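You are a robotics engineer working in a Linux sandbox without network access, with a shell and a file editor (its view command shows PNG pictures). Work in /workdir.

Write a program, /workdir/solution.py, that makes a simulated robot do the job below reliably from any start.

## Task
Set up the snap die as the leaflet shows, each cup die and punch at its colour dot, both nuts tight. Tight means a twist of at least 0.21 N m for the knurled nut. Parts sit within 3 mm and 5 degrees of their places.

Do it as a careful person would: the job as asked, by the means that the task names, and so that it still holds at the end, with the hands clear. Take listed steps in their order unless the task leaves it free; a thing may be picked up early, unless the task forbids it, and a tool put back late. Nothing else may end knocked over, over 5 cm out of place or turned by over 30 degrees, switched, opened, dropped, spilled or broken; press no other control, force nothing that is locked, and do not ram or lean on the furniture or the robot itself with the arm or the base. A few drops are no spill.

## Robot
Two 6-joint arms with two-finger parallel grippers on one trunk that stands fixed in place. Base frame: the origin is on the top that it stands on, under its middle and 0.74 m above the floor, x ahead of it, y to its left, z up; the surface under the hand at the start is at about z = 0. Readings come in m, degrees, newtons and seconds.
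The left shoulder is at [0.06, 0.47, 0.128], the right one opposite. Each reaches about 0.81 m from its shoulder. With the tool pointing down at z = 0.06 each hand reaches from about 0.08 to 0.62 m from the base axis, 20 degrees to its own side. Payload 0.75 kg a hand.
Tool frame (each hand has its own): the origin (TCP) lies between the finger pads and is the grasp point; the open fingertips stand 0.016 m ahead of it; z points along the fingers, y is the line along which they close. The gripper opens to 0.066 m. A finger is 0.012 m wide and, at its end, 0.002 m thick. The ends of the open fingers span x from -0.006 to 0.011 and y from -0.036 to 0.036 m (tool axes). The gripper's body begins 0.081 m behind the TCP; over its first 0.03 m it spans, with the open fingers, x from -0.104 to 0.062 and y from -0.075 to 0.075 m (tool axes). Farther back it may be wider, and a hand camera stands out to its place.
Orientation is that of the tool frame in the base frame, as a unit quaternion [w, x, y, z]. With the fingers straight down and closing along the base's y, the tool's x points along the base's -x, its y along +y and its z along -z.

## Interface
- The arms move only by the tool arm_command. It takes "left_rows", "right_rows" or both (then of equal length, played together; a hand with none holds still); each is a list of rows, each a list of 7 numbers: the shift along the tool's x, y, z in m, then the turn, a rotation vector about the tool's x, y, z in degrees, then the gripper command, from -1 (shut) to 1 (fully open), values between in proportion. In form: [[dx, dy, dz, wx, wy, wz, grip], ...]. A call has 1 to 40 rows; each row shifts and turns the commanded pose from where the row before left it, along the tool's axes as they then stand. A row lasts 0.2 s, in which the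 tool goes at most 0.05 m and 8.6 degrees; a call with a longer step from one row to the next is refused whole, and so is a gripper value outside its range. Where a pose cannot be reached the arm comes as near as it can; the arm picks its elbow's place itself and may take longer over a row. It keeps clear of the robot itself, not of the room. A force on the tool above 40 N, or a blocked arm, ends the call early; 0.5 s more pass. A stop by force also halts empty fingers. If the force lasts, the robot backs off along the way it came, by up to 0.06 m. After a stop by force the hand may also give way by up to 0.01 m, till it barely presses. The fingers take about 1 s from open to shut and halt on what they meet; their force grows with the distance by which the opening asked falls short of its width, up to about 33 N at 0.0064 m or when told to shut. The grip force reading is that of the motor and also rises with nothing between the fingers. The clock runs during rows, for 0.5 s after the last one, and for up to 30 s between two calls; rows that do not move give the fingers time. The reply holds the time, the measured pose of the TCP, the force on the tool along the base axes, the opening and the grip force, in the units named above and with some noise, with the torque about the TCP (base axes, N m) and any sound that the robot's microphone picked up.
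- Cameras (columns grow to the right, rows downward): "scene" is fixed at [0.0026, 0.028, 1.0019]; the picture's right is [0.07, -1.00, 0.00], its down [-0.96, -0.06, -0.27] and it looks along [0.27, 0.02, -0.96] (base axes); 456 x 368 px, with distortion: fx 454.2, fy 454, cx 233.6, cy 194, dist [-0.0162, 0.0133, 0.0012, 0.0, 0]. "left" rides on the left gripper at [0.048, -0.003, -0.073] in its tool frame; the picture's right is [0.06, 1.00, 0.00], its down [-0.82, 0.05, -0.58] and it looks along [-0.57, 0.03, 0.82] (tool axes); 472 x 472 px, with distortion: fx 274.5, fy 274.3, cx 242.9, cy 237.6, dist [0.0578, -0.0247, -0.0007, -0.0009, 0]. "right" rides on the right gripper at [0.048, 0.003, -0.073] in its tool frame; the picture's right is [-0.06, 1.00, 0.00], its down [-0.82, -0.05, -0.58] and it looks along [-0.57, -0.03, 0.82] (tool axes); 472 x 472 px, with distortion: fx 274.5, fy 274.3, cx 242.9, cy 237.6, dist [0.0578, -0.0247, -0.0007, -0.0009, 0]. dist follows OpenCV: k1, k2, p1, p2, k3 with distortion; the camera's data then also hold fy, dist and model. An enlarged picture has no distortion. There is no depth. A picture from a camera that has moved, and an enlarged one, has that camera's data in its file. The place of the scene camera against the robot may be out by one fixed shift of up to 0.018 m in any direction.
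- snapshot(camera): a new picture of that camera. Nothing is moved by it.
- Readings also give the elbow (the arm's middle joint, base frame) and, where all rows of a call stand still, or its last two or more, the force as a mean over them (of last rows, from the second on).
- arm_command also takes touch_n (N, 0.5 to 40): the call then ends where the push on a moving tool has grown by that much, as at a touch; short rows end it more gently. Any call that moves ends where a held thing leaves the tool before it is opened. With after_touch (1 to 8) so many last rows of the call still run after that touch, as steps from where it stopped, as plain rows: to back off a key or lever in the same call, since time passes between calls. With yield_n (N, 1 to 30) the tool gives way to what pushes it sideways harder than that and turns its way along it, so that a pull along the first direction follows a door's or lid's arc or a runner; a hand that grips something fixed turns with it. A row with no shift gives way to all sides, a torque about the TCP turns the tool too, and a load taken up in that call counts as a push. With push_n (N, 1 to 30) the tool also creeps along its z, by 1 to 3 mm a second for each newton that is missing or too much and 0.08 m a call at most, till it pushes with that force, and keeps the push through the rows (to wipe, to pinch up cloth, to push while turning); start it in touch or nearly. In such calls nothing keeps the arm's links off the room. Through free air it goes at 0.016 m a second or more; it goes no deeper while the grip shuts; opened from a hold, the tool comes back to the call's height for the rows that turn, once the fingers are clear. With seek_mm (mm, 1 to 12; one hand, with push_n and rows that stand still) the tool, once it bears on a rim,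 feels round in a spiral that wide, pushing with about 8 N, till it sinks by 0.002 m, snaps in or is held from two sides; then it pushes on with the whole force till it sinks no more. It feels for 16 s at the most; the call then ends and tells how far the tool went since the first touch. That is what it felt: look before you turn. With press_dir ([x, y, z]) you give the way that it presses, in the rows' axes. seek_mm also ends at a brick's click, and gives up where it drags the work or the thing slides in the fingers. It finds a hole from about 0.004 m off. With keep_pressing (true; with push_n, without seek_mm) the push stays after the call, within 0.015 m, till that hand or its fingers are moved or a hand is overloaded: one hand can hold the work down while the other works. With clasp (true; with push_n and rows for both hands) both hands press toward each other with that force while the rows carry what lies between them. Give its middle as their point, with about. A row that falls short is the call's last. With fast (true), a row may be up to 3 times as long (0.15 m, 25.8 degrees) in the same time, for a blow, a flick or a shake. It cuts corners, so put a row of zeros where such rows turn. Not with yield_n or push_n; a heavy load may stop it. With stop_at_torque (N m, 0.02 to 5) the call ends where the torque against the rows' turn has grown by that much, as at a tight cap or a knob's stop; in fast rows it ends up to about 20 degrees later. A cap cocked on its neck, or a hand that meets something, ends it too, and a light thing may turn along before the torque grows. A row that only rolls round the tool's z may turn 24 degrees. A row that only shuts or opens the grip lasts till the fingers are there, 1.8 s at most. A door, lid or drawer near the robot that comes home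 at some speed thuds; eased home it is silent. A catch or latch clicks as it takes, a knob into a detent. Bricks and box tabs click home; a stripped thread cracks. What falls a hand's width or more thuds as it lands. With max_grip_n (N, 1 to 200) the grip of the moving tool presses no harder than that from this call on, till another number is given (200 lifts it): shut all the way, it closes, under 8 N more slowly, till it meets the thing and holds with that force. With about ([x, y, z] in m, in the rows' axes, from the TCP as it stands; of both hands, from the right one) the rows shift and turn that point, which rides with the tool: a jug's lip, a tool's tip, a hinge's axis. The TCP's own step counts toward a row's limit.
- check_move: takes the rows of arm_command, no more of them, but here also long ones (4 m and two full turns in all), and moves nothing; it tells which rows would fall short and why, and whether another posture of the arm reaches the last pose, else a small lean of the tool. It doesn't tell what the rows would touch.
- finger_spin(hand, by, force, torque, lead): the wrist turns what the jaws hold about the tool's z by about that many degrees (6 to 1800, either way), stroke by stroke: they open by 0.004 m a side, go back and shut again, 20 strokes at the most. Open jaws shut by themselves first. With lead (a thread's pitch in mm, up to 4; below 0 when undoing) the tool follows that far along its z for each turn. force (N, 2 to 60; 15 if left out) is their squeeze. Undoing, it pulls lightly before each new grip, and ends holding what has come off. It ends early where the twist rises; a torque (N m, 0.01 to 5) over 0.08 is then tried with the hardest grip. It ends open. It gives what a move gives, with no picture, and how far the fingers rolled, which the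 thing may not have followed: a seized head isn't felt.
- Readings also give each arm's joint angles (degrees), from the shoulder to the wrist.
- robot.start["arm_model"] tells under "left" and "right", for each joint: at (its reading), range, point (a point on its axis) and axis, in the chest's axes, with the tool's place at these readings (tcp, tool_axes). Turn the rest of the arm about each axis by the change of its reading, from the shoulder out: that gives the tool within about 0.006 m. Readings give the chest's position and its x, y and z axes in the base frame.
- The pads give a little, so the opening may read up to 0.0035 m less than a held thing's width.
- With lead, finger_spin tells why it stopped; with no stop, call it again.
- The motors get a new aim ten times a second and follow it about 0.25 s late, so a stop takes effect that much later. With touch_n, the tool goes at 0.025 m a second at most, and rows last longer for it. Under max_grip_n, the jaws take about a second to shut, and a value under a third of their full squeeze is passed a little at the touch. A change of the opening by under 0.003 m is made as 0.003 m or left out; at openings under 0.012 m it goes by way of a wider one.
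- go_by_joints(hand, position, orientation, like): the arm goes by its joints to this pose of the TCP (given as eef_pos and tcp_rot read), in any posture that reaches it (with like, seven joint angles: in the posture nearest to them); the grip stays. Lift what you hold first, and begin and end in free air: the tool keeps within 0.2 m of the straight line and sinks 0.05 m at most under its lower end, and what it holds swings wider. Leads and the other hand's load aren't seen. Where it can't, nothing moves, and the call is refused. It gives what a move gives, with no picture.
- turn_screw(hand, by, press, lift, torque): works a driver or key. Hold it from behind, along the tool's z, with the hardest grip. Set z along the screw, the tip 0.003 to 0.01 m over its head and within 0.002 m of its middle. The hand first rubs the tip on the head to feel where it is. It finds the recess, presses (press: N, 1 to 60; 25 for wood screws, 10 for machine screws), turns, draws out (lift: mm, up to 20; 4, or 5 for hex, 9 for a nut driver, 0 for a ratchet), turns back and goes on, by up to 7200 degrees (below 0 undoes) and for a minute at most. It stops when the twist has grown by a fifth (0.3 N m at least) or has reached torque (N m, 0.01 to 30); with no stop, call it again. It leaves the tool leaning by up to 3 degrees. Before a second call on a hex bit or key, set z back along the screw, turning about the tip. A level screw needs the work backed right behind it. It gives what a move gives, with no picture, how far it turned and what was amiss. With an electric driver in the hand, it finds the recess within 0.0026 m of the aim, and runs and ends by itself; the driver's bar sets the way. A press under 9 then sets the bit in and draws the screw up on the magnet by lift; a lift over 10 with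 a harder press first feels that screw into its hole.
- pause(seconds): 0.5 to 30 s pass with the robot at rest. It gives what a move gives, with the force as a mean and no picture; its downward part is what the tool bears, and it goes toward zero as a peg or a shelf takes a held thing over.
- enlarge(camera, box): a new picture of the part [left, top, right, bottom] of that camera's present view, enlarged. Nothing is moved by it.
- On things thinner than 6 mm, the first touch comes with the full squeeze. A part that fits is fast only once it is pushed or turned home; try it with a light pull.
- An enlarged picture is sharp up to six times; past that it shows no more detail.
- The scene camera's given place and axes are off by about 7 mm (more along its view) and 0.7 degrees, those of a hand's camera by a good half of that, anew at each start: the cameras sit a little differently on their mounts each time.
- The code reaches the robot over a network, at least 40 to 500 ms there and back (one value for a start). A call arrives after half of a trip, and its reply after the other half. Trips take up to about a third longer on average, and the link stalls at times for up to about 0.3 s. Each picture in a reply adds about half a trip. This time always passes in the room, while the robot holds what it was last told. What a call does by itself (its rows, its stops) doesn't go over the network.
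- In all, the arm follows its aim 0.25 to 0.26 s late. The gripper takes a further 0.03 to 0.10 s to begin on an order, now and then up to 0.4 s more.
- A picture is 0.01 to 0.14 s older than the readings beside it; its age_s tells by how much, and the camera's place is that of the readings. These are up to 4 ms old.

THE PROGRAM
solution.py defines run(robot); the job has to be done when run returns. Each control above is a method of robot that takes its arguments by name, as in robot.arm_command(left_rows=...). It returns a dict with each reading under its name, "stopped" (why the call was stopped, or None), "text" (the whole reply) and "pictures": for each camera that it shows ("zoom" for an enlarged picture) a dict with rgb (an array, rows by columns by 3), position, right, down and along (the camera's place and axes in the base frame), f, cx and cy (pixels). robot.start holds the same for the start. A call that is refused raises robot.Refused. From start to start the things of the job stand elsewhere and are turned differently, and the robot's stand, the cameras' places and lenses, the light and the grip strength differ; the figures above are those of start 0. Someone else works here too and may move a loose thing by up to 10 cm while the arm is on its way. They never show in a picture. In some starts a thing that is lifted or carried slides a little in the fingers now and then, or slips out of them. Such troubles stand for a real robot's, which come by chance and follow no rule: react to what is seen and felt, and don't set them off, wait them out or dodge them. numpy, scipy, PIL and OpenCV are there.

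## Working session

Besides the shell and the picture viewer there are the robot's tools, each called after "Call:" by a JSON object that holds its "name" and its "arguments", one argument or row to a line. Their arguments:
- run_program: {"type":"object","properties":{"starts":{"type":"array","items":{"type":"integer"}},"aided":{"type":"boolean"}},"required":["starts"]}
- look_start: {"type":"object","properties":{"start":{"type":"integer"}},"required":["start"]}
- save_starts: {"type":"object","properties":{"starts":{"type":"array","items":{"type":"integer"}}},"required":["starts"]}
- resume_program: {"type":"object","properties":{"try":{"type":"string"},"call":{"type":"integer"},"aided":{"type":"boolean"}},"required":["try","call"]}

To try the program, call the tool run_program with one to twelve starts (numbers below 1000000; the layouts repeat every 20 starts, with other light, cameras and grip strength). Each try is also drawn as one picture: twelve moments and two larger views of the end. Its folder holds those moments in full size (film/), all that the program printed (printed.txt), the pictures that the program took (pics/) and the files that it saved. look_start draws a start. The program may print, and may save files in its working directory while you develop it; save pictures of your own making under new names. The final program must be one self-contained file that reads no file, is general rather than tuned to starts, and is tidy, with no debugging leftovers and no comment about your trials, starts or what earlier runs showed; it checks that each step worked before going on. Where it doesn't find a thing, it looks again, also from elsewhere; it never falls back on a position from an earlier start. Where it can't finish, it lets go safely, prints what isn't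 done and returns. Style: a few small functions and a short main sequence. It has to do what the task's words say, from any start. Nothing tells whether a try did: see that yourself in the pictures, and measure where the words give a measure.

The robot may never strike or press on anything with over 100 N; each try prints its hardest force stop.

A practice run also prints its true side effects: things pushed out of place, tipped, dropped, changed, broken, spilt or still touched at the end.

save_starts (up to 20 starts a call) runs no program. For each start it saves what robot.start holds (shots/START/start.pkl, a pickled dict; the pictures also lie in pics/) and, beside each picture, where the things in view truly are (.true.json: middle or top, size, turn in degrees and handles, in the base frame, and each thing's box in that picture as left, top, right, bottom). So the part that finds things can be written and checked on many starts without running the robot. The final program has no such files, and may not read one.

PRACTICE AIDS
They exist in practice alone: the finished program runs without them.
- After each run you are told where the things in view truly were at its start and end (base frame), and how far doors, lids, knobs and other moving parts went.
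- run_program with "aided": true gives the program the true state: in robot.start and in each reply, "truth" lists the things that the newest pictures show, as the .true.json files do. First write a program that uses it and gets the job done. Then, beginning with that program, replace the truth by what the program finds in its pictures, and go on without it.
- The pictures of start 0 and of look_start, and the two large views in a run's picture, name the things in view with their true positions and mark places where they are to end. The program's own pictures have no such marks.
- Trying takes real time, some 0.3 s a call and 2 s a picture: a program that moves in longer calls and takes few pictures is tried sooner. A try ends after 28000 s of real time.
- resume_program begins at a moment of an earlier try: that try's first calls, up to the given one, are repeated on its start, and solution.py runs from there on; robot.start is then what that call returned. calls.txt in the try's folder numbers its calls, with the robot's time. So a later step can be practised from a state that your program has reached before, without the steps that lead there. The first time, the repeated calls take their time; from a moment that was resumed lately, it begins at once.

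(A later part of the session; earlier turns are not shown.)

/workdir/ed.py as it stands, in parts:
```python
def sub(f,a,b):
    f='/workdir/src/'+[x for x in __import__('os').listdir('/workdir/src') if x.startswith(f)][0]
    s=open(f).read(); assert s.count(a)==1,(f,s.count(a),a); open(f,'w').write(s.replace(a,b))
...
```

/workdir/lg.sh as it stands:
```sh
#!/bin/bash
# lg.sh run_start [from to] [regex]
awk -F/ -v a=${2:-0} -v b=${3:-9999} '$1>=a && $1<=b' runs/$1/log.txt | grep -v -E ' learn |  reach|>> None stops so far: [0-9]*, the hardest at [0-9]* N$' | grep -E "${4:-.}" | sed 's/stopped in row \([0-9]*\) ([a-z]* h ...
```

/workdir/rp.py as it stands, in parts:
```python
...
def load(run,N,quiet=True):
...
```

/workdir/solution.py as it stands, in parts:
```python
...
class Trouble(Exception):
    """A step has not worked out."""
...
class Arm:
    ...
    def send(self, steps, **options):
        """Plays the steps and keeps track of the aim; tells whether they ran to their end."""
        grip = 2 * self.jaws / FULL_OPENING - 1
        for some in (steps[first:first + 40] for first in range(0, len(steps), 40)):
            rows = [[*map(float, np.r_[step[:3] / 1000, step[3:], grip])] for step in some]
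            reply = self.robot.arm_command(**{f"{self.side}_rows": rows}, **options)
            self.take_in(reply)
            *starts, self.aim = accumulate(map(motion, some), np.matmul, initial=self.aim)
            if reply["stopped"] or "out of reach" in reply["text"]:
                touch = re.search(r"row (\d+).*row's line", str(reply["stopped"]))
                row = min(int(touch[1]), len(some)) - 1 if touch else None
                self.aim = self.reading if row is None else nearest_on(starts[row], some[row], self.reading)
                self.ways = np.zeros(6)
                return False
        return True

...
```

```bash
cd /workdir; cat src/b_view.py src/c_model.py; cat build.py
```

```text
# ---------------------------------------------------------------- pictures

def finger_edges(opening):
    """For each finger, the corners of its outline as the hand's camera sees it (tool frame)."""
    corners = np.array([[24, 32.6, -60], [8.1, 2.4, 16], [8.1, 0, 16], [-1.5, 0, 16], [-27.3, 6.6, -60]])
    return [(corners + (0, opening / 2, 0)) * (1, side, 1) for side in (1, -1)]


class View:
    """A hand camera's picture, freed of distortion, with the camera's pose in the world."""

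    HUES = {"red": (2, 17, .42), "yellow": (46, 16, .57), "green": (112, 46, .28), "blue": (222, 25, .28)}

    def __init__(self, picture, camera, white=1):
        self.camera, self.white, self.paints = camera, np.float32(white), {}
        self.focus = np.array([picture["f"], picture["fy"]])
        self.centre = np.array([picture["cx"], picture["cy"]])
        self.size = np.array(picture["rgb"].shape[1::-1])
        lens = np.vstack([np.c_[np.diag(self.focus), self.centre], (0, 0, 1)])
        source, _ = cv2.initUndistortRectifyMap(lens, np.array(picture["dist"], float), None, lens,
                                                tuple(self.size), cv2.CV_32FC2)
        rgb = cv2.remap(np.float32(picture["rgb"]), source, None, cv2.INTER_CUBIC, None, cv2.BORDER_REPLICATE)
        self.rgb = cv2.GaussianBlur(np.clip(rgb, 0, 255), (0, 0), .8)
        self.free_depth = np.float32(((source > 2) & (source < self.size - 3)).all(2)) * 2000

    def tones(self, pixels):
        return np.log(sample(self.rgb, pixels) + 25)

    def paint(self, colour):
        """How much each pixel has that colour, from 0 to 255."""
        if colour not in self.paints:
            hue, saturation, value = cv2.split(cv2.cvtColor(self.rgb / self.white, cv2.COLOR_RGB2HSV))
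            if colour == "lid":
                share = ramp(saturation + .06 * ramp(abs(hue - 105), 45, 30), .2, .1)
            elif colour == "dark":
                share = ramp(value / (cv2.morphologyEx(value, cv2.MORPH_CLOSE, np.ones((41, 41))) + 1), .75, .55)
            else:
                middle, spread, least = self.HUES[colour]
                least -= .14 * ramp(hue, 47, 52) if colour == "yellow" else 0
                least -= .14 * ramp(abs((hue + 180) % 360 - 180), 14, 9)
                share = (ramp(abs((hue - middle + 180) % 360 - 180), spread + 3, spread - 3)
                         * ramp(saturation, least - .06, least + .06) * ramp(value, 10, 25))
            self.paints[colour] = np.uint8(255 * share)
        return self.paints[colour]

    def paint_at(self, colour, pixels):
        return sample(self.paint(colour), pixels) / np.float32(255)

    def depths(self, points):
        return (points - self.camera[:3, 3]) @ self.camera[:3, 2]

    def pixels(self, points):
        seen = apply(inv(self.camera), points)
        return self.centre + self.focus * seen[..., :2] / np.maximum(seen[..., 2:], 1e-3)

    def rays(self, pixels):
        flat = (np.asarray(pixels, float) - self.centre) / self.focus
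        return np.concatenate([flat, np.ones(flat.shape[:-1] + (1,))], -1) @ self.camera[:3, :3].T

    def point_at(self, pixel, height):
        """Where the ray through the pixel passes this height."""
        ray, eye = self.rays(pixel), self.camera[:3, 3]
        return eye + ray * (height - eye[2]) / min(ray[2], -1e-3)

    def cast(self, solids, pose, pixels, margin=0):
        """The depth at which each solid shows at each of the pixels."""
        eye, rays = apply(inv(pose), self.camera[:3, 3]), self.rays(pixels.reshape(-1, 2)) @ pose[:3, :3]
        return np.array([solid.entry(eye, rays, margin) for solid in solids]).reshape(-1, *pixels.shape[:2])

    def mask_fingers(self, tool, opening):
        fingers = np.zeros(self.free_depth.shape, np.uint8)
        for corners, x in zip(finger_edges(opening), (2000, -2000)):
            outline = np.vstack([self.pixels(apply(tool, corners)), (x, 2000)])
            cv2.fillPoly(fingers, [np.int32(outline.round())], 1)
        self.free_depth[cv2.dilate(fingers, np.ones((7, 7), np.uint8)) > 0] = 0

    def cover(self, solids, pose, margin=1, nearer=0):
        """Notes that these solids hide what lies behind them."""
        for solid in solids:
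            corners = self.pixels(apply(pose, solid.corners()))
            low, high = (np.int32(np.clip(end, 0, self.size)) for end in (corners.min(0) - 9, corners.max(0) + 9))
            if (high > low).all() and not solid.flat:
                window = self.free_depth[low[1]:high[1], low[0]:high[0]]
                np.minimum(window, self.cast([solid], pose, pixel_grid(low, high, 1), margin)[0] - nearer, out=window)

    def shows(self, points):
        """Which points are in the picture and behind neither a finger nor a known thing."""
        depths = self.depths(points)
        return (depths > 10) & (depths - 4 < sample(self.free_depth, self.pixels(points)[None], cv2.INTER_NEAREST)[0])

    def nearest_edges(self, pixels, normals, reach):
        """The offset along each normal to the strongest edge nearby, and that edge's strength."""
        steps = np.arange(-reach - 1, reach + 1.1, .5)
        lines = pixels[:, None] + steps[:, None] * normals[:, None]
        along = (normals[:, ::-1] * (1, -1))[:, None]
        profile = sum(self.tones(lines + k * along) for k in (-1, 0, 1)) / 3
        slope = norm(profile[:, 2:] - profile[:, :-2], axis=2)
        before, here, after, steps = slope[:, :-2], slope[:, 1:-1], slope[:, 2:], steps[2:-2]
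        peaks = np.where((here >= before) & (here >= after), here, 0)
        best = np.arange(len(pixels)), (peaks * np.exp(-(steps / reach) ** 2)).argmax(1)
        bend = np.minimum(before[best] - 2 * here[best] + after[best], -1e-9)
        return steps[best[1]] + np.clip(.25 * (before[best] - after[best]) / bend, -.5, .5), peaks[best]


def sample(image, pixels, method=cv2.INTER_LINEAR):
    return cv2.remap(image, np.float32(np.clip(pixels, -99, 9999)), None, method)


def pixel_grid(low, high, step):
    return np.dstack(np.meshgrid(np.arange(low[0], high[0], step), np.arange(low[1], high[1], step)))


def visible_edges(view, solids, pose):
    eye = apply(inv(pose), view.camera[:3, 3])
    outlines = [solid.outline(eye) for solid in solids
                if not solid.flat or abs(eye[2] - solid.middle[2]) > .25 * norm(eye - solid.middle)]
    points, directions = map(np.vstack, zip(*outlines))
    clear = view.shows(apply(pose, points))
    for solid in solids:
        if not solid.flat:
            clear &= solid.entry(eye, points - eye, -.2) > 1
        elif solid.paint == "lid":
            clear &= solid.entry(eye, points - eye) > .995
    return points[clear], directions[clear]


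def edge_equations(view, points, directions, pose, reach):
    """For each edge point: how its pixel moves as pose does, how far off it is, how strong the edge is."""
    places = apply(pose, points)
    pixels = view.pixels(places)
    tangents = view.pixels(places + .01 * directions @ pose[:3, :3].T) - pixels
    normals = tangents[:, ::-1] * (1, -1) / (norm(tangents, axis=1, keepdims=True) + 1e-12)
    slope = np.c_[normals * view.focus, -(normals * (pixels - view.centre)).sum(1)] / view.depths(places)[:, None]
    slope = slope @ view.camera[:3, :3].T @ pose[:3, :3]
    return np.c_[slope, np.radians(np.cross(points, slope))], *view.nearest_edges(pixels, normals, reach)


Fit = namedtuple("Fit", "pose information share merit")


def fit_edges(views, solids, pose, doubt, reaches=(7, 5, 3, 2, 2), frame=None, edges=visible_edges):
    """Moves pose onto the edges in the views. It is good to about doubt along and about the frame's axes."""
    first, into = pose, np.eye(4) if frame is None else inv(frame) @ pose
    scaled = np.kron(np.eye(2), into[:3, :3])
    scaled[:3, 3:] = np.radians(np.cross(into[:3, 3], into[:3, :3].T).T)
    scaled /= np.array(doubt)[:, None]
    prior = scaled.T @ scaled
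    for reach in reaches:
        found = [(view, *edges(view, solids, pose)) for view in views]
        found = [edge_equations(*entry, pose, reach) for entry in found if len(entry[1])]
        if not found:
            return Fit(first, np.zeros((6, 6)), 0, 0)
        slopes, offsets, strengths = map(np.concatenate, zip(*found))
        trust, strayed, step = np.clip(strengths / .06 - .25, 0, 1), amounts_of(inv(first) @ pose), np.zeros(6)
        for width in np.array([1, .5, .3, .25, .25]) * reach:
            weights = trust / (1 + ((offsets - slopes @ step) / width) ** 2) / max(1, width) ** 2
            information = slopes.T @ (slopes * weights[:, None])
            step = np.linalg.solve(information + prior, slopes.T @ (weights * offsets) - prior @ strayed)
        pose = pose @ motion(step)
    met = trust * np.exp(-(offsets - slopes @ step) ** 2)
    return Fit(pose, information, met.mean(), (met - .3).sum())


def spot_maps(tones):
    """How much each millimetre of a top view looks like a dark hole and like a colour dot."""
    soft = cv2.GaussianBlur(tones, (0, 0), 1)
    middle = cv2.GaussianBlur(tones, (0, 0), 1.8)
    steps = np.array([middle - np.roll(soft, (round(9 * np.cos(a)), round(9 * np.sin(a))), (0, 1))
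                      for a in np.arange(8) * np.pi / 4])
    spots = [np.clip((steps @ np.float32(mix)).min(0), 0, .5)
             for mix in ((-.33, -.33, -.33), (1, -1, 0), (-1, 1, 0), (0, 1, -1))]
    return [cv2.dilate(cv2.GaussianBlur(spot, (0, 0), 1.5), np.ones((3, 3)))
            for spot in (spots[0], np.max(spots[1:], 0))]


def search_bolster(view):
    """Looks over a wide patch for the three holes and dots, then fits the bolster's edges."""
    grid = np.stack(np.meshgrid(np.arange(-130, 131), np.arange(-200, 201), [BOLSTER_TOP], indexing="ij"), -1)
    pixels = view.pixels(grid[:, :, 0])
    hole, dot = spot_maps(view.tones(pixels))
    marks = np.array([(x, y, BOLSTER_TOP) for x in (DIE_X, DOT_X) for y in DIE_YS], float)
    trials = []
    for yaw, deep, wide in product(range(-12, 13, 3), (.9, 1, 1.1), (.88, .94, 1, 1.06, 1.12)):
        cells = np.int32(apply(turn(z=yaw), marks * (deep, wide, 1))[:, :2].round())
        score = sum(np.roll(spots, -cell, (0, 1)) for spots, cell in zip([hole] * 3 + [dot] * 3, cells))
        trials.append((score.max(), (cells + np.unravel_index(score.argmax(), score.shape)) % score.shape))
    cells = max(trials, key=lambda trial: trial[0])[1]
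    rough, seen = shift(*(grid[(*cells[1], 0)] - marks[1])), pixels[tuple(cells.T)]
    step = least_squares(lambda x: np.r_[(view.pixels(apply(rough @ motion(x), marks)) - seen).ravel(),
                                         x / np.repeat((20, 3.5), 3)], np.zeros(6), loss="soft_l1").x
    tilts = [shift(z=BOLSTER_TOP) @ turn(x, y) @ shift(z=-BOLSTER_TOP)
             for x, y in ((0, 0), (3, 0), (-3, 0), (0, 3), (0, -3))]
    return max((fit_edges([view], BOLSTER, rough @ motion(step) @ tilt, np.repeat((30, 8), 3), (8, 5, 3, 2, 2, 2))
                for tilt in tilts), key=lambda fit: fit.merit)


def fit_fingers(pictures, mount, opening):
    """The camera's true pose in the tool frame, from the dark fingers that stay put in all its pictures."""
    view = View(dict(pictures[0], rgb=np.max([picture["rgb"] for picture in pictures], 0)), mount)
    points, directions, inward = [], [], []
    for corners in finger_edges(opening):
        for a, b, part, count in ((1, 0, .36, 16), (2, 3, 1, 8), (3, 4, .47, 16)):
            line = corners[b] - corners[a]
            points.append(corners[a] + np.outer((np.arange(count) + .5) / count * part, line))
            directions.append(np.tile(line / norm(line), (count, 1)))
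            across = (view.pixels(corners[a] + .2 * line) - view.pixels(corners[a]))[::-1] * (1, -1)
            across *= np.sign(across @ (view.pixels(corners.mean(0)) - view.pixels(corners[a]))) / norm(across)
            inward.append(np.tile(across, (count, 1)))
    points, directions, inward = map(np.vstack, (points, directions, inward))
    offsets = np.array(list(product(np.arange(-14, 14.1), repeat=3)))
    light = np.log(view.rgb + 25).mean(2)
    contrast = np.concatenate([
        np.clip(sample(light, pixels - 3 * inward) - sample(light, pixels + 3 * inward), -.3, .5).mean(1)
        for pixels in (view.pixels(points + some[:, None]) for some in np.array_split(offsets, 29))])
    fit = fit_edges([view], None, shift(*offsets[contrast.argmax()]), np.repeat((5, .1), 3), (4, 3, 2, 2),
                    edges=lambda *_: (points, directions))
    return inv(fit.pose) @ mount if fit.share > .5 else mount


# ---------------------------------------------------------------- the arm's geometry

UPPER_ARM, UPPER_ARM_BEND, FOREARM, HAND = 305.94, 11.31, 300, 200
JOINT_LOW, JOINT_HIGH = np.array([(-150, -60, 36, -110, 15, -162), (150, 66, 165, 110, 121, 162)])


def joints_for(shoulder, reading):
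    """The six joint angles for a tool pose in the base frame, elbow up; stretched out if it is too far."""
    x, y, z = wrist = reading[:3, 3] - HAND * reading[:3, 2] - shoulder
    cosine = np.clip((wrist @ wrist - UPPER_ARM ** 2 - FOREARM ** 2) / (2 * UPPER_ARM * FOREARM), -1, 1)
    elbow, waist = np.arccos(cosine), np.arctan2(y, x)
    upper = np.arctan2(np.hypot(x, y), z) - np.arctan2(FOREARM * np.sin(elbow), UPPER_ARM + FOREARM * cosine)
    hand = (turn(y=-np.degrees(upper + elbow)) @ turn(z=-np.degrees(waist)) @ reading)[:3, :3]
    angles = waist, upper, elbow, np.arctan2(hand[1, 2], hand[0, 2]), np.arccos(hand[2, 2]), \
        np.arctan2(hand[2, 1], -hand[2, 0])
    return np.degrees(angles) + (0, -UPPER_ARM_BEND, UPPER_ARM_BEND, 0, 0, 0)


def links_for(shoulder, angles):
    """The frame of each joint and, last, that of the tool."""
    frames, frame = [], shift(*shoulder)
    links = (0, 0, 0), (60, 0, 300), (0, 0, 200), (0, 0, 100), (0, 0, 100), (0, 0, 100)
    for angle, axis, link in zip(angles, "zyyzyz", links):
        frames.append(frame)
        frame = frame @ turn(**{axis: angle}) @ shift(*link)
    return np.array(frames + [frame])


class Calibration:
    """Turns the arm's readings into true world poses. It learns from views of the bolster how far the
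    joints are offset, how they sag, how the hand sits on the wrist and where the robot stands."""

    DOUBT = np.r_[1.5, 1.5, 1.5, 3, 1.5, 1.5,  .3, .3, 1.5, 1.5,  .5, .5, .5, .4, .4, .4,  15, 100, 3, .3, .3, 1]
    BOLSTER_AHEAD = 315

    def __init__(self, shoulder):
        self.shoulder, self.errors, self.sightings = shoulder, np.zeros(len(self.DOUBT)), []

    def true_pose(self, reading, errors=None, chain=None):
        errors = self.errors if errors is None else errors
        places, axes, torques = chain or self.chain(reading)
        pose = shift(-self.BOLSTER_AHEAD) @ motion(errors[16:])
        for place, axis, angle in zip(places, axes, errors[:6] + torques * np.r_[0, errors[6:10], 0]):
            rotation = cv2.Rodrigues(axis * np.radians(angle))[0]
            pose = pose @ pose_of(rotation, place - rotation @ place)
        return pose @ reading @ motion(errors[10:16])

    def chain(self, reading):
        """Each joint's place, axis and the torque of the arm's weight on it."""
        frames = links_for(self.shoulder, joints_for(self.shoulder, reading))
        places, axes = frames[:6, :3, 3], frames[range(6), :3, (2, 1, 1, 2, 1, 2)]
        middles = (places + np.vstack([places[1:], places[5:]])) / 2
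        weights = np.array([0, .8, .6, .4, .3, .7])[:, None] * .0098
        moments = np.array([(weights * (middles - places[j]))[j:].sum(0) for j in range(6)])
        return places, axes, moments[:, 0] * axes[:, 1] - moments[:, 1] * axes[:, 0]

    def rough_reading(self, pose):
        return shift(self.BOLSTER_AHEAD - self.errors[16], -self.errors[17]) @ pose

    def reading_for(self, pose):
        reading = self.rough_reading(pose)
        for _ in range(3):
            reading = reading @ inv(self.true_pose(reading)) @ pose
        return reading

    def learn(self, reading, pose, information):
        """Takes in one more sighting: at this reading the tool was seen to stand at pose."""
        spread = inv(information + np.eye(6) * 1e-4) + np.diag(np.repeat((.5, .15), 3) ** 2)
        self.sightings.append((reading, self.chain(reading), inv(pose), np.linalg.cholesky(inv(spread)).T))

        def misfit(scaled):
            return np.concatenate([scaled] + [
                weight @ amounts_of(self.true_pose(read, scaled * self.DOUBT, chain) @ back)
                for read, chain, back, weight in self.sightings])

        self.errors = self.DOUBT * least_squares(misfit, self.errors / self.DOUBT, loss="soft_l1", f_scale=2,
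                                                 max_nfev=8).x


# build.py dev|final [python lines for dev]
import sys,glob,re
s=''.join(open(f).read() for f in sorted(glob.glob('/workdir/src/*.py')))
if sys.argv[1]=='final': s=''.join(l for l in s.splitlines(True) if not l.rstrip().endswith('#D'))
else: s+=open('/workdir/dev.py').read()+'\n'.join(open(a).read() if a.endswith('.txt') else a for a in sys.argv[2:])+'\n'
open('/workdir/solution.py','w').write(s); compile(s,'solution.py','exec')
```

```bash
cd /workdir; cat jolt.py; grep -lE '!! cup' runs/0[23]*/log.txt; grep -E '!! (cup|bolster)' runs/02[78]*/log.txt runs/035*/log.txt | cut -c1-120 | awk -F: '{c[$1]++; if (c[$1]<=3) print}' | head -40
```

```text
# jolt.py pattern : calls at which seated cups or punches turn or shift
import sys,glob,pickle,numpy as np,re
def T(r):
    t=r.get('truth'); return (t['things'] if isinstance(t,dict) else t) or []
for d in sorted(glob.glob(sys.argv[1])):
    try: start,calls=pickle.load(open(d+'/calls.pkl','rb'))
    except Exception: continue
    if not T(start): continue
    log=[(int(l.split('/')[0]),l.strip()) for l in open(d+'/log.txt') if re.match(r'\d+/',l)]
    B=[np.array(t['centre'])*[1000,1000,0] for t in T(start) if t['name']=='die bolster'][0]
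    last={}; out=[]
    for i,(n,k,r) in enumerate(calls):
        ch=[]
        for t in T(r):
            c=np.array(t['centre'])*1000-B
            if t['name']=='cup die' and abs(c[0]+8)<8 and abs(c[1])<45 and c[2]<41:
                key=int(round(c[1]/34)); now=np.r_[c,t['yaw'],t['tilt']]
                if key in last and last[key][1]==i-1 and last[key][0][2]<34:
                    dy=(now[3]-last[key][0][3]+180)%360-180
                    if abs(dy)>3 or now[4]>3: ch.append('%d:%d/t%d'%(key,dy,now[4]))
                last[key]=(now,i)
        if ch:
            stage=[l for c,l in log if c<=i and ' == ' in l][-1].split('== ')[1].split(' [')[0]
            s='left' if 'left_rows' in k else 'right'; R=np.array(k.get(s+'_rows',[[0]*7]))
            out.append('  %d %s %s rows%d roll%.0f grip%.1f %s'%(i+1,stage,ch,len(R),R[:,5].sum(),R[0,6],[a for a in k if 'rows' not in a]))
    print(d); print('\n'.join(out[:12])) if out else 0
runs/023_start46/log.txt
runs/023_start56/log.txt
runs/027_start100/log.txt
runs/028_start102/log.txt
runs/027_start100/log.txt:294/669 !! cup [-9.0 27.0 42.0 93.0]
runs/027_start100/log.txt:294/669 !! cup [-3.0 0.0 39.0 28.0]
runs/027_start100/log.txt:294/669 !! cup [-6.0 -34.0 40.0 6.0]
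runs/028_start102/log.txt:368/877 !! cup [-6.0 34.0 39.0 14.0]
runs/028_start102/log.txt:368/877 !! cup [-59.0 -5.0 23.0 93.0]
runs/028_start102/log.txt:369/878 !! cup [-6.0 33.0 38.0 19.0]
```

```bash
cd /workdir; W=150 ./lg.sh 028_start102 345 375 '.'  | tail -14; echo; W=150 ./lg.sh 027_start100 280 296 '.' | tail -8; cat t48.py; python t48.py 028_start102 358 370; python jolt.py 'runs/03[57]*' | cut -c1-130 | head -70
```

```text
371/878 twist [0 12.0 21.0 19.0 30.0 40.0] [-1.0 0.5 1.3] nut y64 z99
371/880 !! cup [-6.0 33.0 38.0 19.0]
371/880 !! cup [-115.0 -21.0 19.0 90.0]
372/881 !! cup [-6.0 33.0 38.0 19.0]
372/881 !! cup [-115.0 -21.0 19.0 90.0]
373/884 !! cup [-6.0 33.0 38.0 19.0]
373/884 !! cup [-115.0 -21.0 19.0 90.0]
374/884 !! cup [-6.0 33.0 38.0 19.0]
374/884 !! cup [-115.0 -21.0 19.0 90.0]
375/884 die 0.59 101.57 [-0.4 -0.5 1.2 0 0 -0.1]
375/884 seated 0.79 0.71 [0.1 0.5 0.1 -0.3 0 0] E(-0.2 -0.5 1.2) t0:0
375/884 == nut [-126.4 -227.8 17.5]
375/890 !! cup [-6.0 33.0 38.0 19.0]
375/890 !! cup [-115.0 -21.0 19.0 90.0]

295/670 !! cup [-9.0 27.0 41.0 88.0]
295/670 !! cup [-3.0 0 39.0 27.0]
295/670 !! cup [-5.0 -33.0 37.0 18.0]
296/670   >> None right hand out of reach, approached as far as the arm can: row 1 (row 1: the arm is stretched; short by 0.044 m and 1.0 degrees)
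296/670 == red punch [-8.1 35.0 212.7]
296/678 !! cup [-9.0 27.0 41.0 88.0]
296/678 !! cup [-3.0 0 39.0 27.0]
296/678 !! cup [-5.0 -33.0 37.0 18.0]
import pickle,numpy as np,sys
np.set_printoptions(precision=1,suppress=True,linewidth=200)
def T(r):
    t=r.get('truth'); return (t['things'] if isinstance(t,dict) else t) or []
st,calls=pickle.load(open('runs/%s/calls.pkl'%sys.argv[1],'rb'))
for i in range(int(sys.argv[2])-1,int(sys.argv[3])):
    n,k,r=calls[i]
    N=[(np.round(np.array(t['centre'])*1000).tolist(),t['yaw'],t['tilt']) for t in T(r) if t['name']=='knurled nut' and t['centre'][2]>.08]
    if n!='arm_command': print(i+1,n,N); continue
    s='left' if 'left_rows' in k else 'right'; R=np.array(k[s+'_rows'])
    print(i+1,len(R),np.array(r[s+'_eef_pos'])*1000,r[s+'_grip_width'],r[s+'_wrist_force'],N,r['text'][:90])
358 1 [308.9  93.9 116.2] 0.0429 [-0.5, 1.0, -1.7] [([307.0, 90.0, 99.0], -150.0, 0)] 
359 1 [308.2  93.7 116.3] 0.0278 [0.1, -0.5, -0.5] [([307.0, 90.0, 99.0], -150.0, 0)] 
360 13 [308.   93.8 116.1] 0.0268 [0.5, 1.0, 5.7] [([307.0, 90.0, 99.0], 82.0, 0)] stopped in row 9 (left hand): the torque grew by the amount asked; the commanded pose is n
361 1 [308.1  93.6 116.1] 0.0429 [1.4, -1.6, 1.4] [([307.0, 90.0, 99.0], 82.0, 0)] 
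362 3 [308.1  93.2 115.8] 0.0429 [-1.6, 2.5, -0.6] [([307.0, 90.0, 99.0], 82.0, 0)] 
363 9 [309.2  93.2 115.1] 0.0429 [0.4, -0.8, 3.1] [([307.0, 90.0, 99.0], 82.0, 0)] 
364 9 [310.   94.1 114.2] 0.0429 [0.1, -0.9, 2.2] [([307.0, 90.0, 99.0], 82.0, 0)] 
365 1 [310.   94.4 113.9] 0.0429 [-0.4, 1.8, -1.2] [([307.0, 90.0, 99.0], 82.0, 0)] 
366 1 [309.4  93.4 114.1] 0.0273 [-0.1, -1.0, 0.2] [([307.0, 90.0, 99.0], 80.0, 0)] 
367 1 [309.4  93.4 114.1] 0.0273 [-0.4, -0.9, -1.5] [([307.0, 90.0, 99.0], 78.0, 0)] 
368 1 [309.4  93.3 114.1] 0.0273 [-0.6, -1.5, -1.5] [([307.0, 90.0, 99.0], 75.0, 0)] 
369 1 [309.2  93.  114.2] 0.0268 [-0.1, -5.2, -0.6] [([307.0, 90.0, 99.0], 69.0, 0)] 
370 1 [309.2  92.9 114.2] 0.0268 [0.7, -4.3, 0.1] [([307.0, 90.0, 99.0], 67.0, 0)] 
runs/035_start131
runs/035_start140
runs/035_start142
runs/035_start146
runs/035_start147
runs/035_start148
runs/035_start149
runs/035_start154
runs/035_start155
runs/035_start156
runs/035_start168
runs/035_start174
runs/037_start201
runs/037_start203
runs/037_start204
runs/037_start205
runs/037_start210
runs/037_start212
runs/037_start213
runs/037_start214
runs/037_start216
runs/037_start217
runs/037_start218
runs/037_start219
```

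```bash
cd /workdir; python jolt.py 'runs/02[378]*' | grep -B1 '^  ' | cut -c1-130 | head -50; cat > t51.py <<'E'
import pickle,numpy as np,sys
def T(r):
    t=r.get('truth'); return (t['things'] if isinstance(t,dict) else t) or []
st,calls=pickle.load(open('runs/%s/calls.pkl'%sys.argv[1],'rb'))
for i in range(int(sys.argv[2])-1,int(sys.argv[3])):
    n,k,r=calls[i]; s='left' if 'left_rows' in k else 'right'
    print(i+1,r['time_s'],r[s+'_ft_torque'],r[s+'_wrist_force'],r[s+'_gripper_force'],r[s+'_grip_width'],' '.join('%s%s/%d/%d'%(t['name'].split()[-1][:3],np.round(np.array(t['centre'])*1000).astype(int).tolist(),t['yaw'],t['tilt']) for t in T(r) if t['name'] in('cup die','die bolster','punch plate','snap punch')).replace(', ',','), r['text'][:60])
E
python t51.py 028_start102 366 369
```

```text
runs/023_start49
  78 yellow cup die ['1:14/t8'] rows1 roll0 grip-0.1 []
--
runs/023_start56
  599 nut ['1:16/t0', '0:-15/t0', '-1:68/t40'] rows1 roll3 grip-1.0 []
--
runs/027_start100
  295 red punch ['0:-28/t28', '-1:-9/t6'] rows1 roll0 grip-0.0 []
--
runs/028_start102
  369 nut ['1:-37/t14'] rows1 roll3 grip-1.0 []
366 873.8 [-0.11, -0.11, 0.03] [-0.1, -1.0, 0.2] 26.0 0.0273 die[307,40,33]/23/0 pun[307,40,79]/85/0 die[307,6,33]/-94/0 pun[306,6,79]/-167/0 die[307,-28,33]/9/0 pun[307,-28,79]/-64/0 pla[307,6,84]/90/0 bol[315,5,57]/-90/0 
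367 874.7 [-0.14, 0.04, 0.12] [-0.4, -0.9, -1.5] 26.2 0.0273 die[307,40,33]/23/0 pun[307,40,79]/85/0 die[307,6,33]/-94/0 pun[306,6,79]/-167/0 die[307,-28,33]/9/0 pun[307,-28,79]/-64/0 pla[307,6,84]/90/0 bol[315,5,57]/-90/0 
368 875.6 [-0.08, 0.03, 0.21] [-0.6, -1.5, -1.5] 26.2 0.0273 die[307,40,33]/23/0 pun[307,40,79]/85/0 die[307,6,33]/-94/0 pun[306,6,79]/-167/0 die[307,-28,33]/9/0 pun[307,-28,79]/-64/0 pla[307,6,84]/90/0 bol[315,5,57]/-90/0 
369 876.8 [0.14, 0.01, 0.19] [-0.1, -5.2, -0.6] 25.6 0.0268 die[309,39,39]/-14/14 pun[307,39,79]/84/0 die[256,0,23]/-5/93 pun[306,6,79]/-159/0 die[306,-29,33]/10/0 pun[306,-29,79]/-65/0 pla[307,5,84]/90/0 bol[314,5,57]/-90/0 
```

```bash
cd /workdir; python t51.py 023_start56 594 601 | cut -c1-330; python t48.py 023_start56 594 601; python t48.py 028_start102 366 372
```

```text
594 1693.7 [-0.01, 0.0, 0.05] [-1.0, 0.1, 0.7] 0.0 0.0428 die[307,-11,33]/-155/0 pun[306,-12,79]/-91/0 die[307,-45,33]/-91/0 pun[306,-46,79]/-41/0 die[307,-79,33]/5/0 pun[306,-79,79]/-40/0 pla[306,-45,84]/-90/0 bol[315,-45,57]/-90/0 
595 1696.3 [0.01, -0.03, 0.01] [-0.6, 0.9, 0.9] 0.1 0.0428 die[307,-11,33]/-155/0 pun[306,-12,79]/-91/0 die[307,-45,33]/-91/0 pun[306,-46,79]/-41/0 die[307,-79,33]/5/0 pun[306,-79,79]/-40/0 pla[306,-45,84]/-90/0 bol[315,-45,57]/-90/0 
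596 1699.0 [0.1, 0.05, -0.06] [-0.4, -1.0, 2.0] 0.1 0.0428 die[307,-11,33]/-155/0 pun[306,-12,79]/-91/0 die[307,-45,33]/-91/0 pun[306,-46,79]/-41/0 die[307,-79,33]/5/0 pun[306,-79,79]/-40/0 pla[306,-45,84]/-90/0 bol[315,-45,57]/-90/0 
597 1700.3 [0.07, 0.09, -0.03] [2.3, -2.8, 0.1] 0.1 0.0428 die[307,-11,33]/-155/0 pun[306,-12,79]/-91/0 die[307,-45,33]/-91/0 pun[306,-46,79]/-41/0 die[307,-79,33]/5/0 pun[306,-79,79]/-40/0 pla[306,-45,84]/-90/0 bol[315,-45,57]/-90/0 
598 1701.8 [0.12, 0.05, -0.02] [2.4, -2.5, -0.4] 26.9 0.0268 die[307,-11,33]/-155/0 pun[306,-12,79]/-91/0 die[307,-45,33]/-91/0 pun[306,-46,79]/-41/0 die[307,-79,33]/5/0 pun[306,-79,79]/-40/0 pla[306,-45,84]/-90/0 bol[315,-45,57]/-90/0 
599 1702.9 [-0.03, 0.01, 0.12] [2.2, -2.6, 0.5] 26.8 0.0267 die[307,-13,33]/-139/0 pun[306,-12,79]/-98/0 die[306,-47,33]/-106/0 pun[306,-46,79]/-35/0 die[310,-84,39]/73/40 pun[306,-80,79]/-79/0 pla[306,-46,84]/-90/0 bol[314,-46,57]/-90/0 
600 1704.1 [0.11, 0.1, 0.14] [2.4, -2.3, -0.3] 27.3 0.0267 die[307,-13,33]/-139/0 pun[306,-12,79]/-98/0 die[306,-47,33]/-106/0 pun[306,-46,79]/-35/0 die[310,-84,39]/73/40 pun[306,-80,79]/-79/0 pla[306,-46,84]/-90/0 bol[314,-46,57]/-90/0 
601 1705.2 [0.04, 0.05, 0.2] [1.9, -2.3, 0.0] 27.2 0.0267 die[307,-13,33]/-139/0 pun[306,-12,79]/-98/0 die[306,-47,33]/-106/0 pun[306,-46,79]/-35/0 die[310,-84,39]/73/40 pun[306,-80,79]/-79/0 pla[306,-46,84]/-90/0 bol[314,-46,57]/-90/0 
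594 9 [299.7  37.9 121.1] 0.0428 [-1.0, 0.1, 0.7] [([307.0, 40.0, 99.0], 27.0, 0)] 
595 9 [301.   36.4 118.1] 0.0428 [-0.6, 0.9, 0.9] [([307.0, 40.0, 99.0], 27.0, 0)] 
596 9 [302.8  37.1 118.1] 0.0428 [-0.4, -1.0, 2.0] [([307.0, 40.0, 99.0], 27.0, 0)] 
597 1 [302.7  37.9 117.9] 0.0428 [2.3, -2.8, 0.1] [([307.0, 40.0, 99.0], 27.0, 0)] 
598 1 [303.2  37.9 118.1] 0.0268 [2.4, -2.5, -0.4] [([307.0, 40.0, 99.0], 27.0, 0)] 
599 1 [303.2  37.7 118. ] 0.0267 [2.2, -2.6, 0.5] [([307.0, 39.0, 99.0], 23.0, 0)] 
600 1 [303.2  37.7 118. ] 0.0267 [2.4, -2.3, -0.3] [([307.0, 39.0, 99.0], 21.0, 0)] 
601 1 [303.2  37.7 118. ] 0.0267 [1.9, -2.3, 0.0] [([307.0, 39.0, 99.0], 18.0, 0)] 
366 1 [309.4  93.4 114.1] 0.0273 [-0.1, -1.0, 0.2] [([307.0, 90.0, 99.0], 80.0, 0)] 
367 1 [309.4  93.4 114.1] 0.0273 [-0.4, -0.9, -1.5] [([307.0, 90.0, 99.0], 78.0, 0)] 
368 1 [309.4  93.3 114.1] 0.0273 [-0.6, -1.5, -1.5] [([307.0, 90.0, 99.0], 75.0, 0)] 
369 1 [309.2  93.  114.2] 0.0268 [-0.1, -5.2, -0.6] [([307.0, 90.0, 99.0], 69.0, 0)] 
370 1 [309.2  92.9 114.2] 0.0268 [0.7, -4.3, 0.1] [([307.0, 90.0, 99.0], 67.0, 0)] 
371 1 [309.2  92.9 114.2] 0.0268 [0.8, -2.5, 1.1] [([307.0, 90.0, 99.0], 64.0, 0)] 
372 1 [309.7  93.8 114.3] 0.0429 [-0.9, 2.0, -1.2] [([307.0, 90.0, 99.0], 64.0, 0)] 
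```

```bash
cd /workdir; cat ed.py; python - <<'E'
from ed import *
sub('e','''            reply = self.robot.arm_command(**{f"{self.side}_rows": rows}, **options)
''','''            try:
                reply = self.robot.arm_command(**{f"{self.side}_rows": rows}, **options)
            except self.robot.Refused as refusal:
                raise Trouble(f"a move was refused ({refusal})") from refusal
''')
E
python build.py final; wc solution.py; awk 'length>120' solution.py | wc -l; awk '{ if (length>m) m=length } END {print m}' solution.py; tail -32 solution.py; grep -nE 'DEV|note\(|shot\(|reply\b.*#|open\(' solution.py | head; python -m pyflakes solution.py 2>&1 | head
```

```text
def sub(f,a,b):
    f='/workdir/src/'+[x for x in __import__('os').listdir('/workdir/src') if x.startswith(f)][0]
    s=open(f).read(); assert s.count(a)==1,(f,s.count(a),a); open(f,'w').write(s.replace(a,b))
def cut(f,a,b,new):
    f='/workdir/src/'+[x for x in __import__('os').listdir('/workdir/src') if x.startswith(f)][0]
    s=open(f).read(); assert s.count(a)==1,(f,a); i=s.index(a); j=s.index(b,i+1) if b else len(s); open(f,'w').write(s[:i]+new+s[j:])
 1643 10677 85776 solution.py
15
128

    return ([(part, DIE_X, bench.dots[part.colour]) for part in parts("cup die")]
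            + [(parts("edge guide")[0], PIN_X, 0)]
            + [(part, DIE_X, y) for part, y in zip(parts("spring"), POST_YS)],
            [(parts("punch plate")[0], DIE_X, 0)]
            + [(part, DIE_X, bench.dots[part.colour]) for part in parts("punch")]
            + [(part, DIE_X, y) for part, y in zip(parts("nut"), POST_YS)])


def build(bench, steps):
    """Installs the parts in order, looks the die over and puts back what has come out."""
    for _ in range(3):
        for part, x, y in steps:
            if part not in bench.fitted:
                install(bench, part, x, y)
        bench.check_die()
        if all(part in bench.fitted for part, _, _ in steps):
            return
    raise Trouble("a part does not stay in its place")


def run(robot):
    bench = Bench(robot)
    try:
        bench.survey()
        for steps in stages(bench):
            build(bench, steps)
    except Trouble as trouble:
        print(f"Stopped: {trouble}.")
    for arm in bench.arms:
        bench.park(arm)
    print(f"Not in place: {', '.join(part.name for part in bench.loose)}." if bench.loose else "The snap die is set up.")
941:        picture = self.robot.snapshot(camera=self.side)["pictures"][self.side]
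python3.13: No module named pyflakes
```

```bash
cd /workdir; cp -r src src_038; cp solution.py final_038.py
```

```text
(no output)
```

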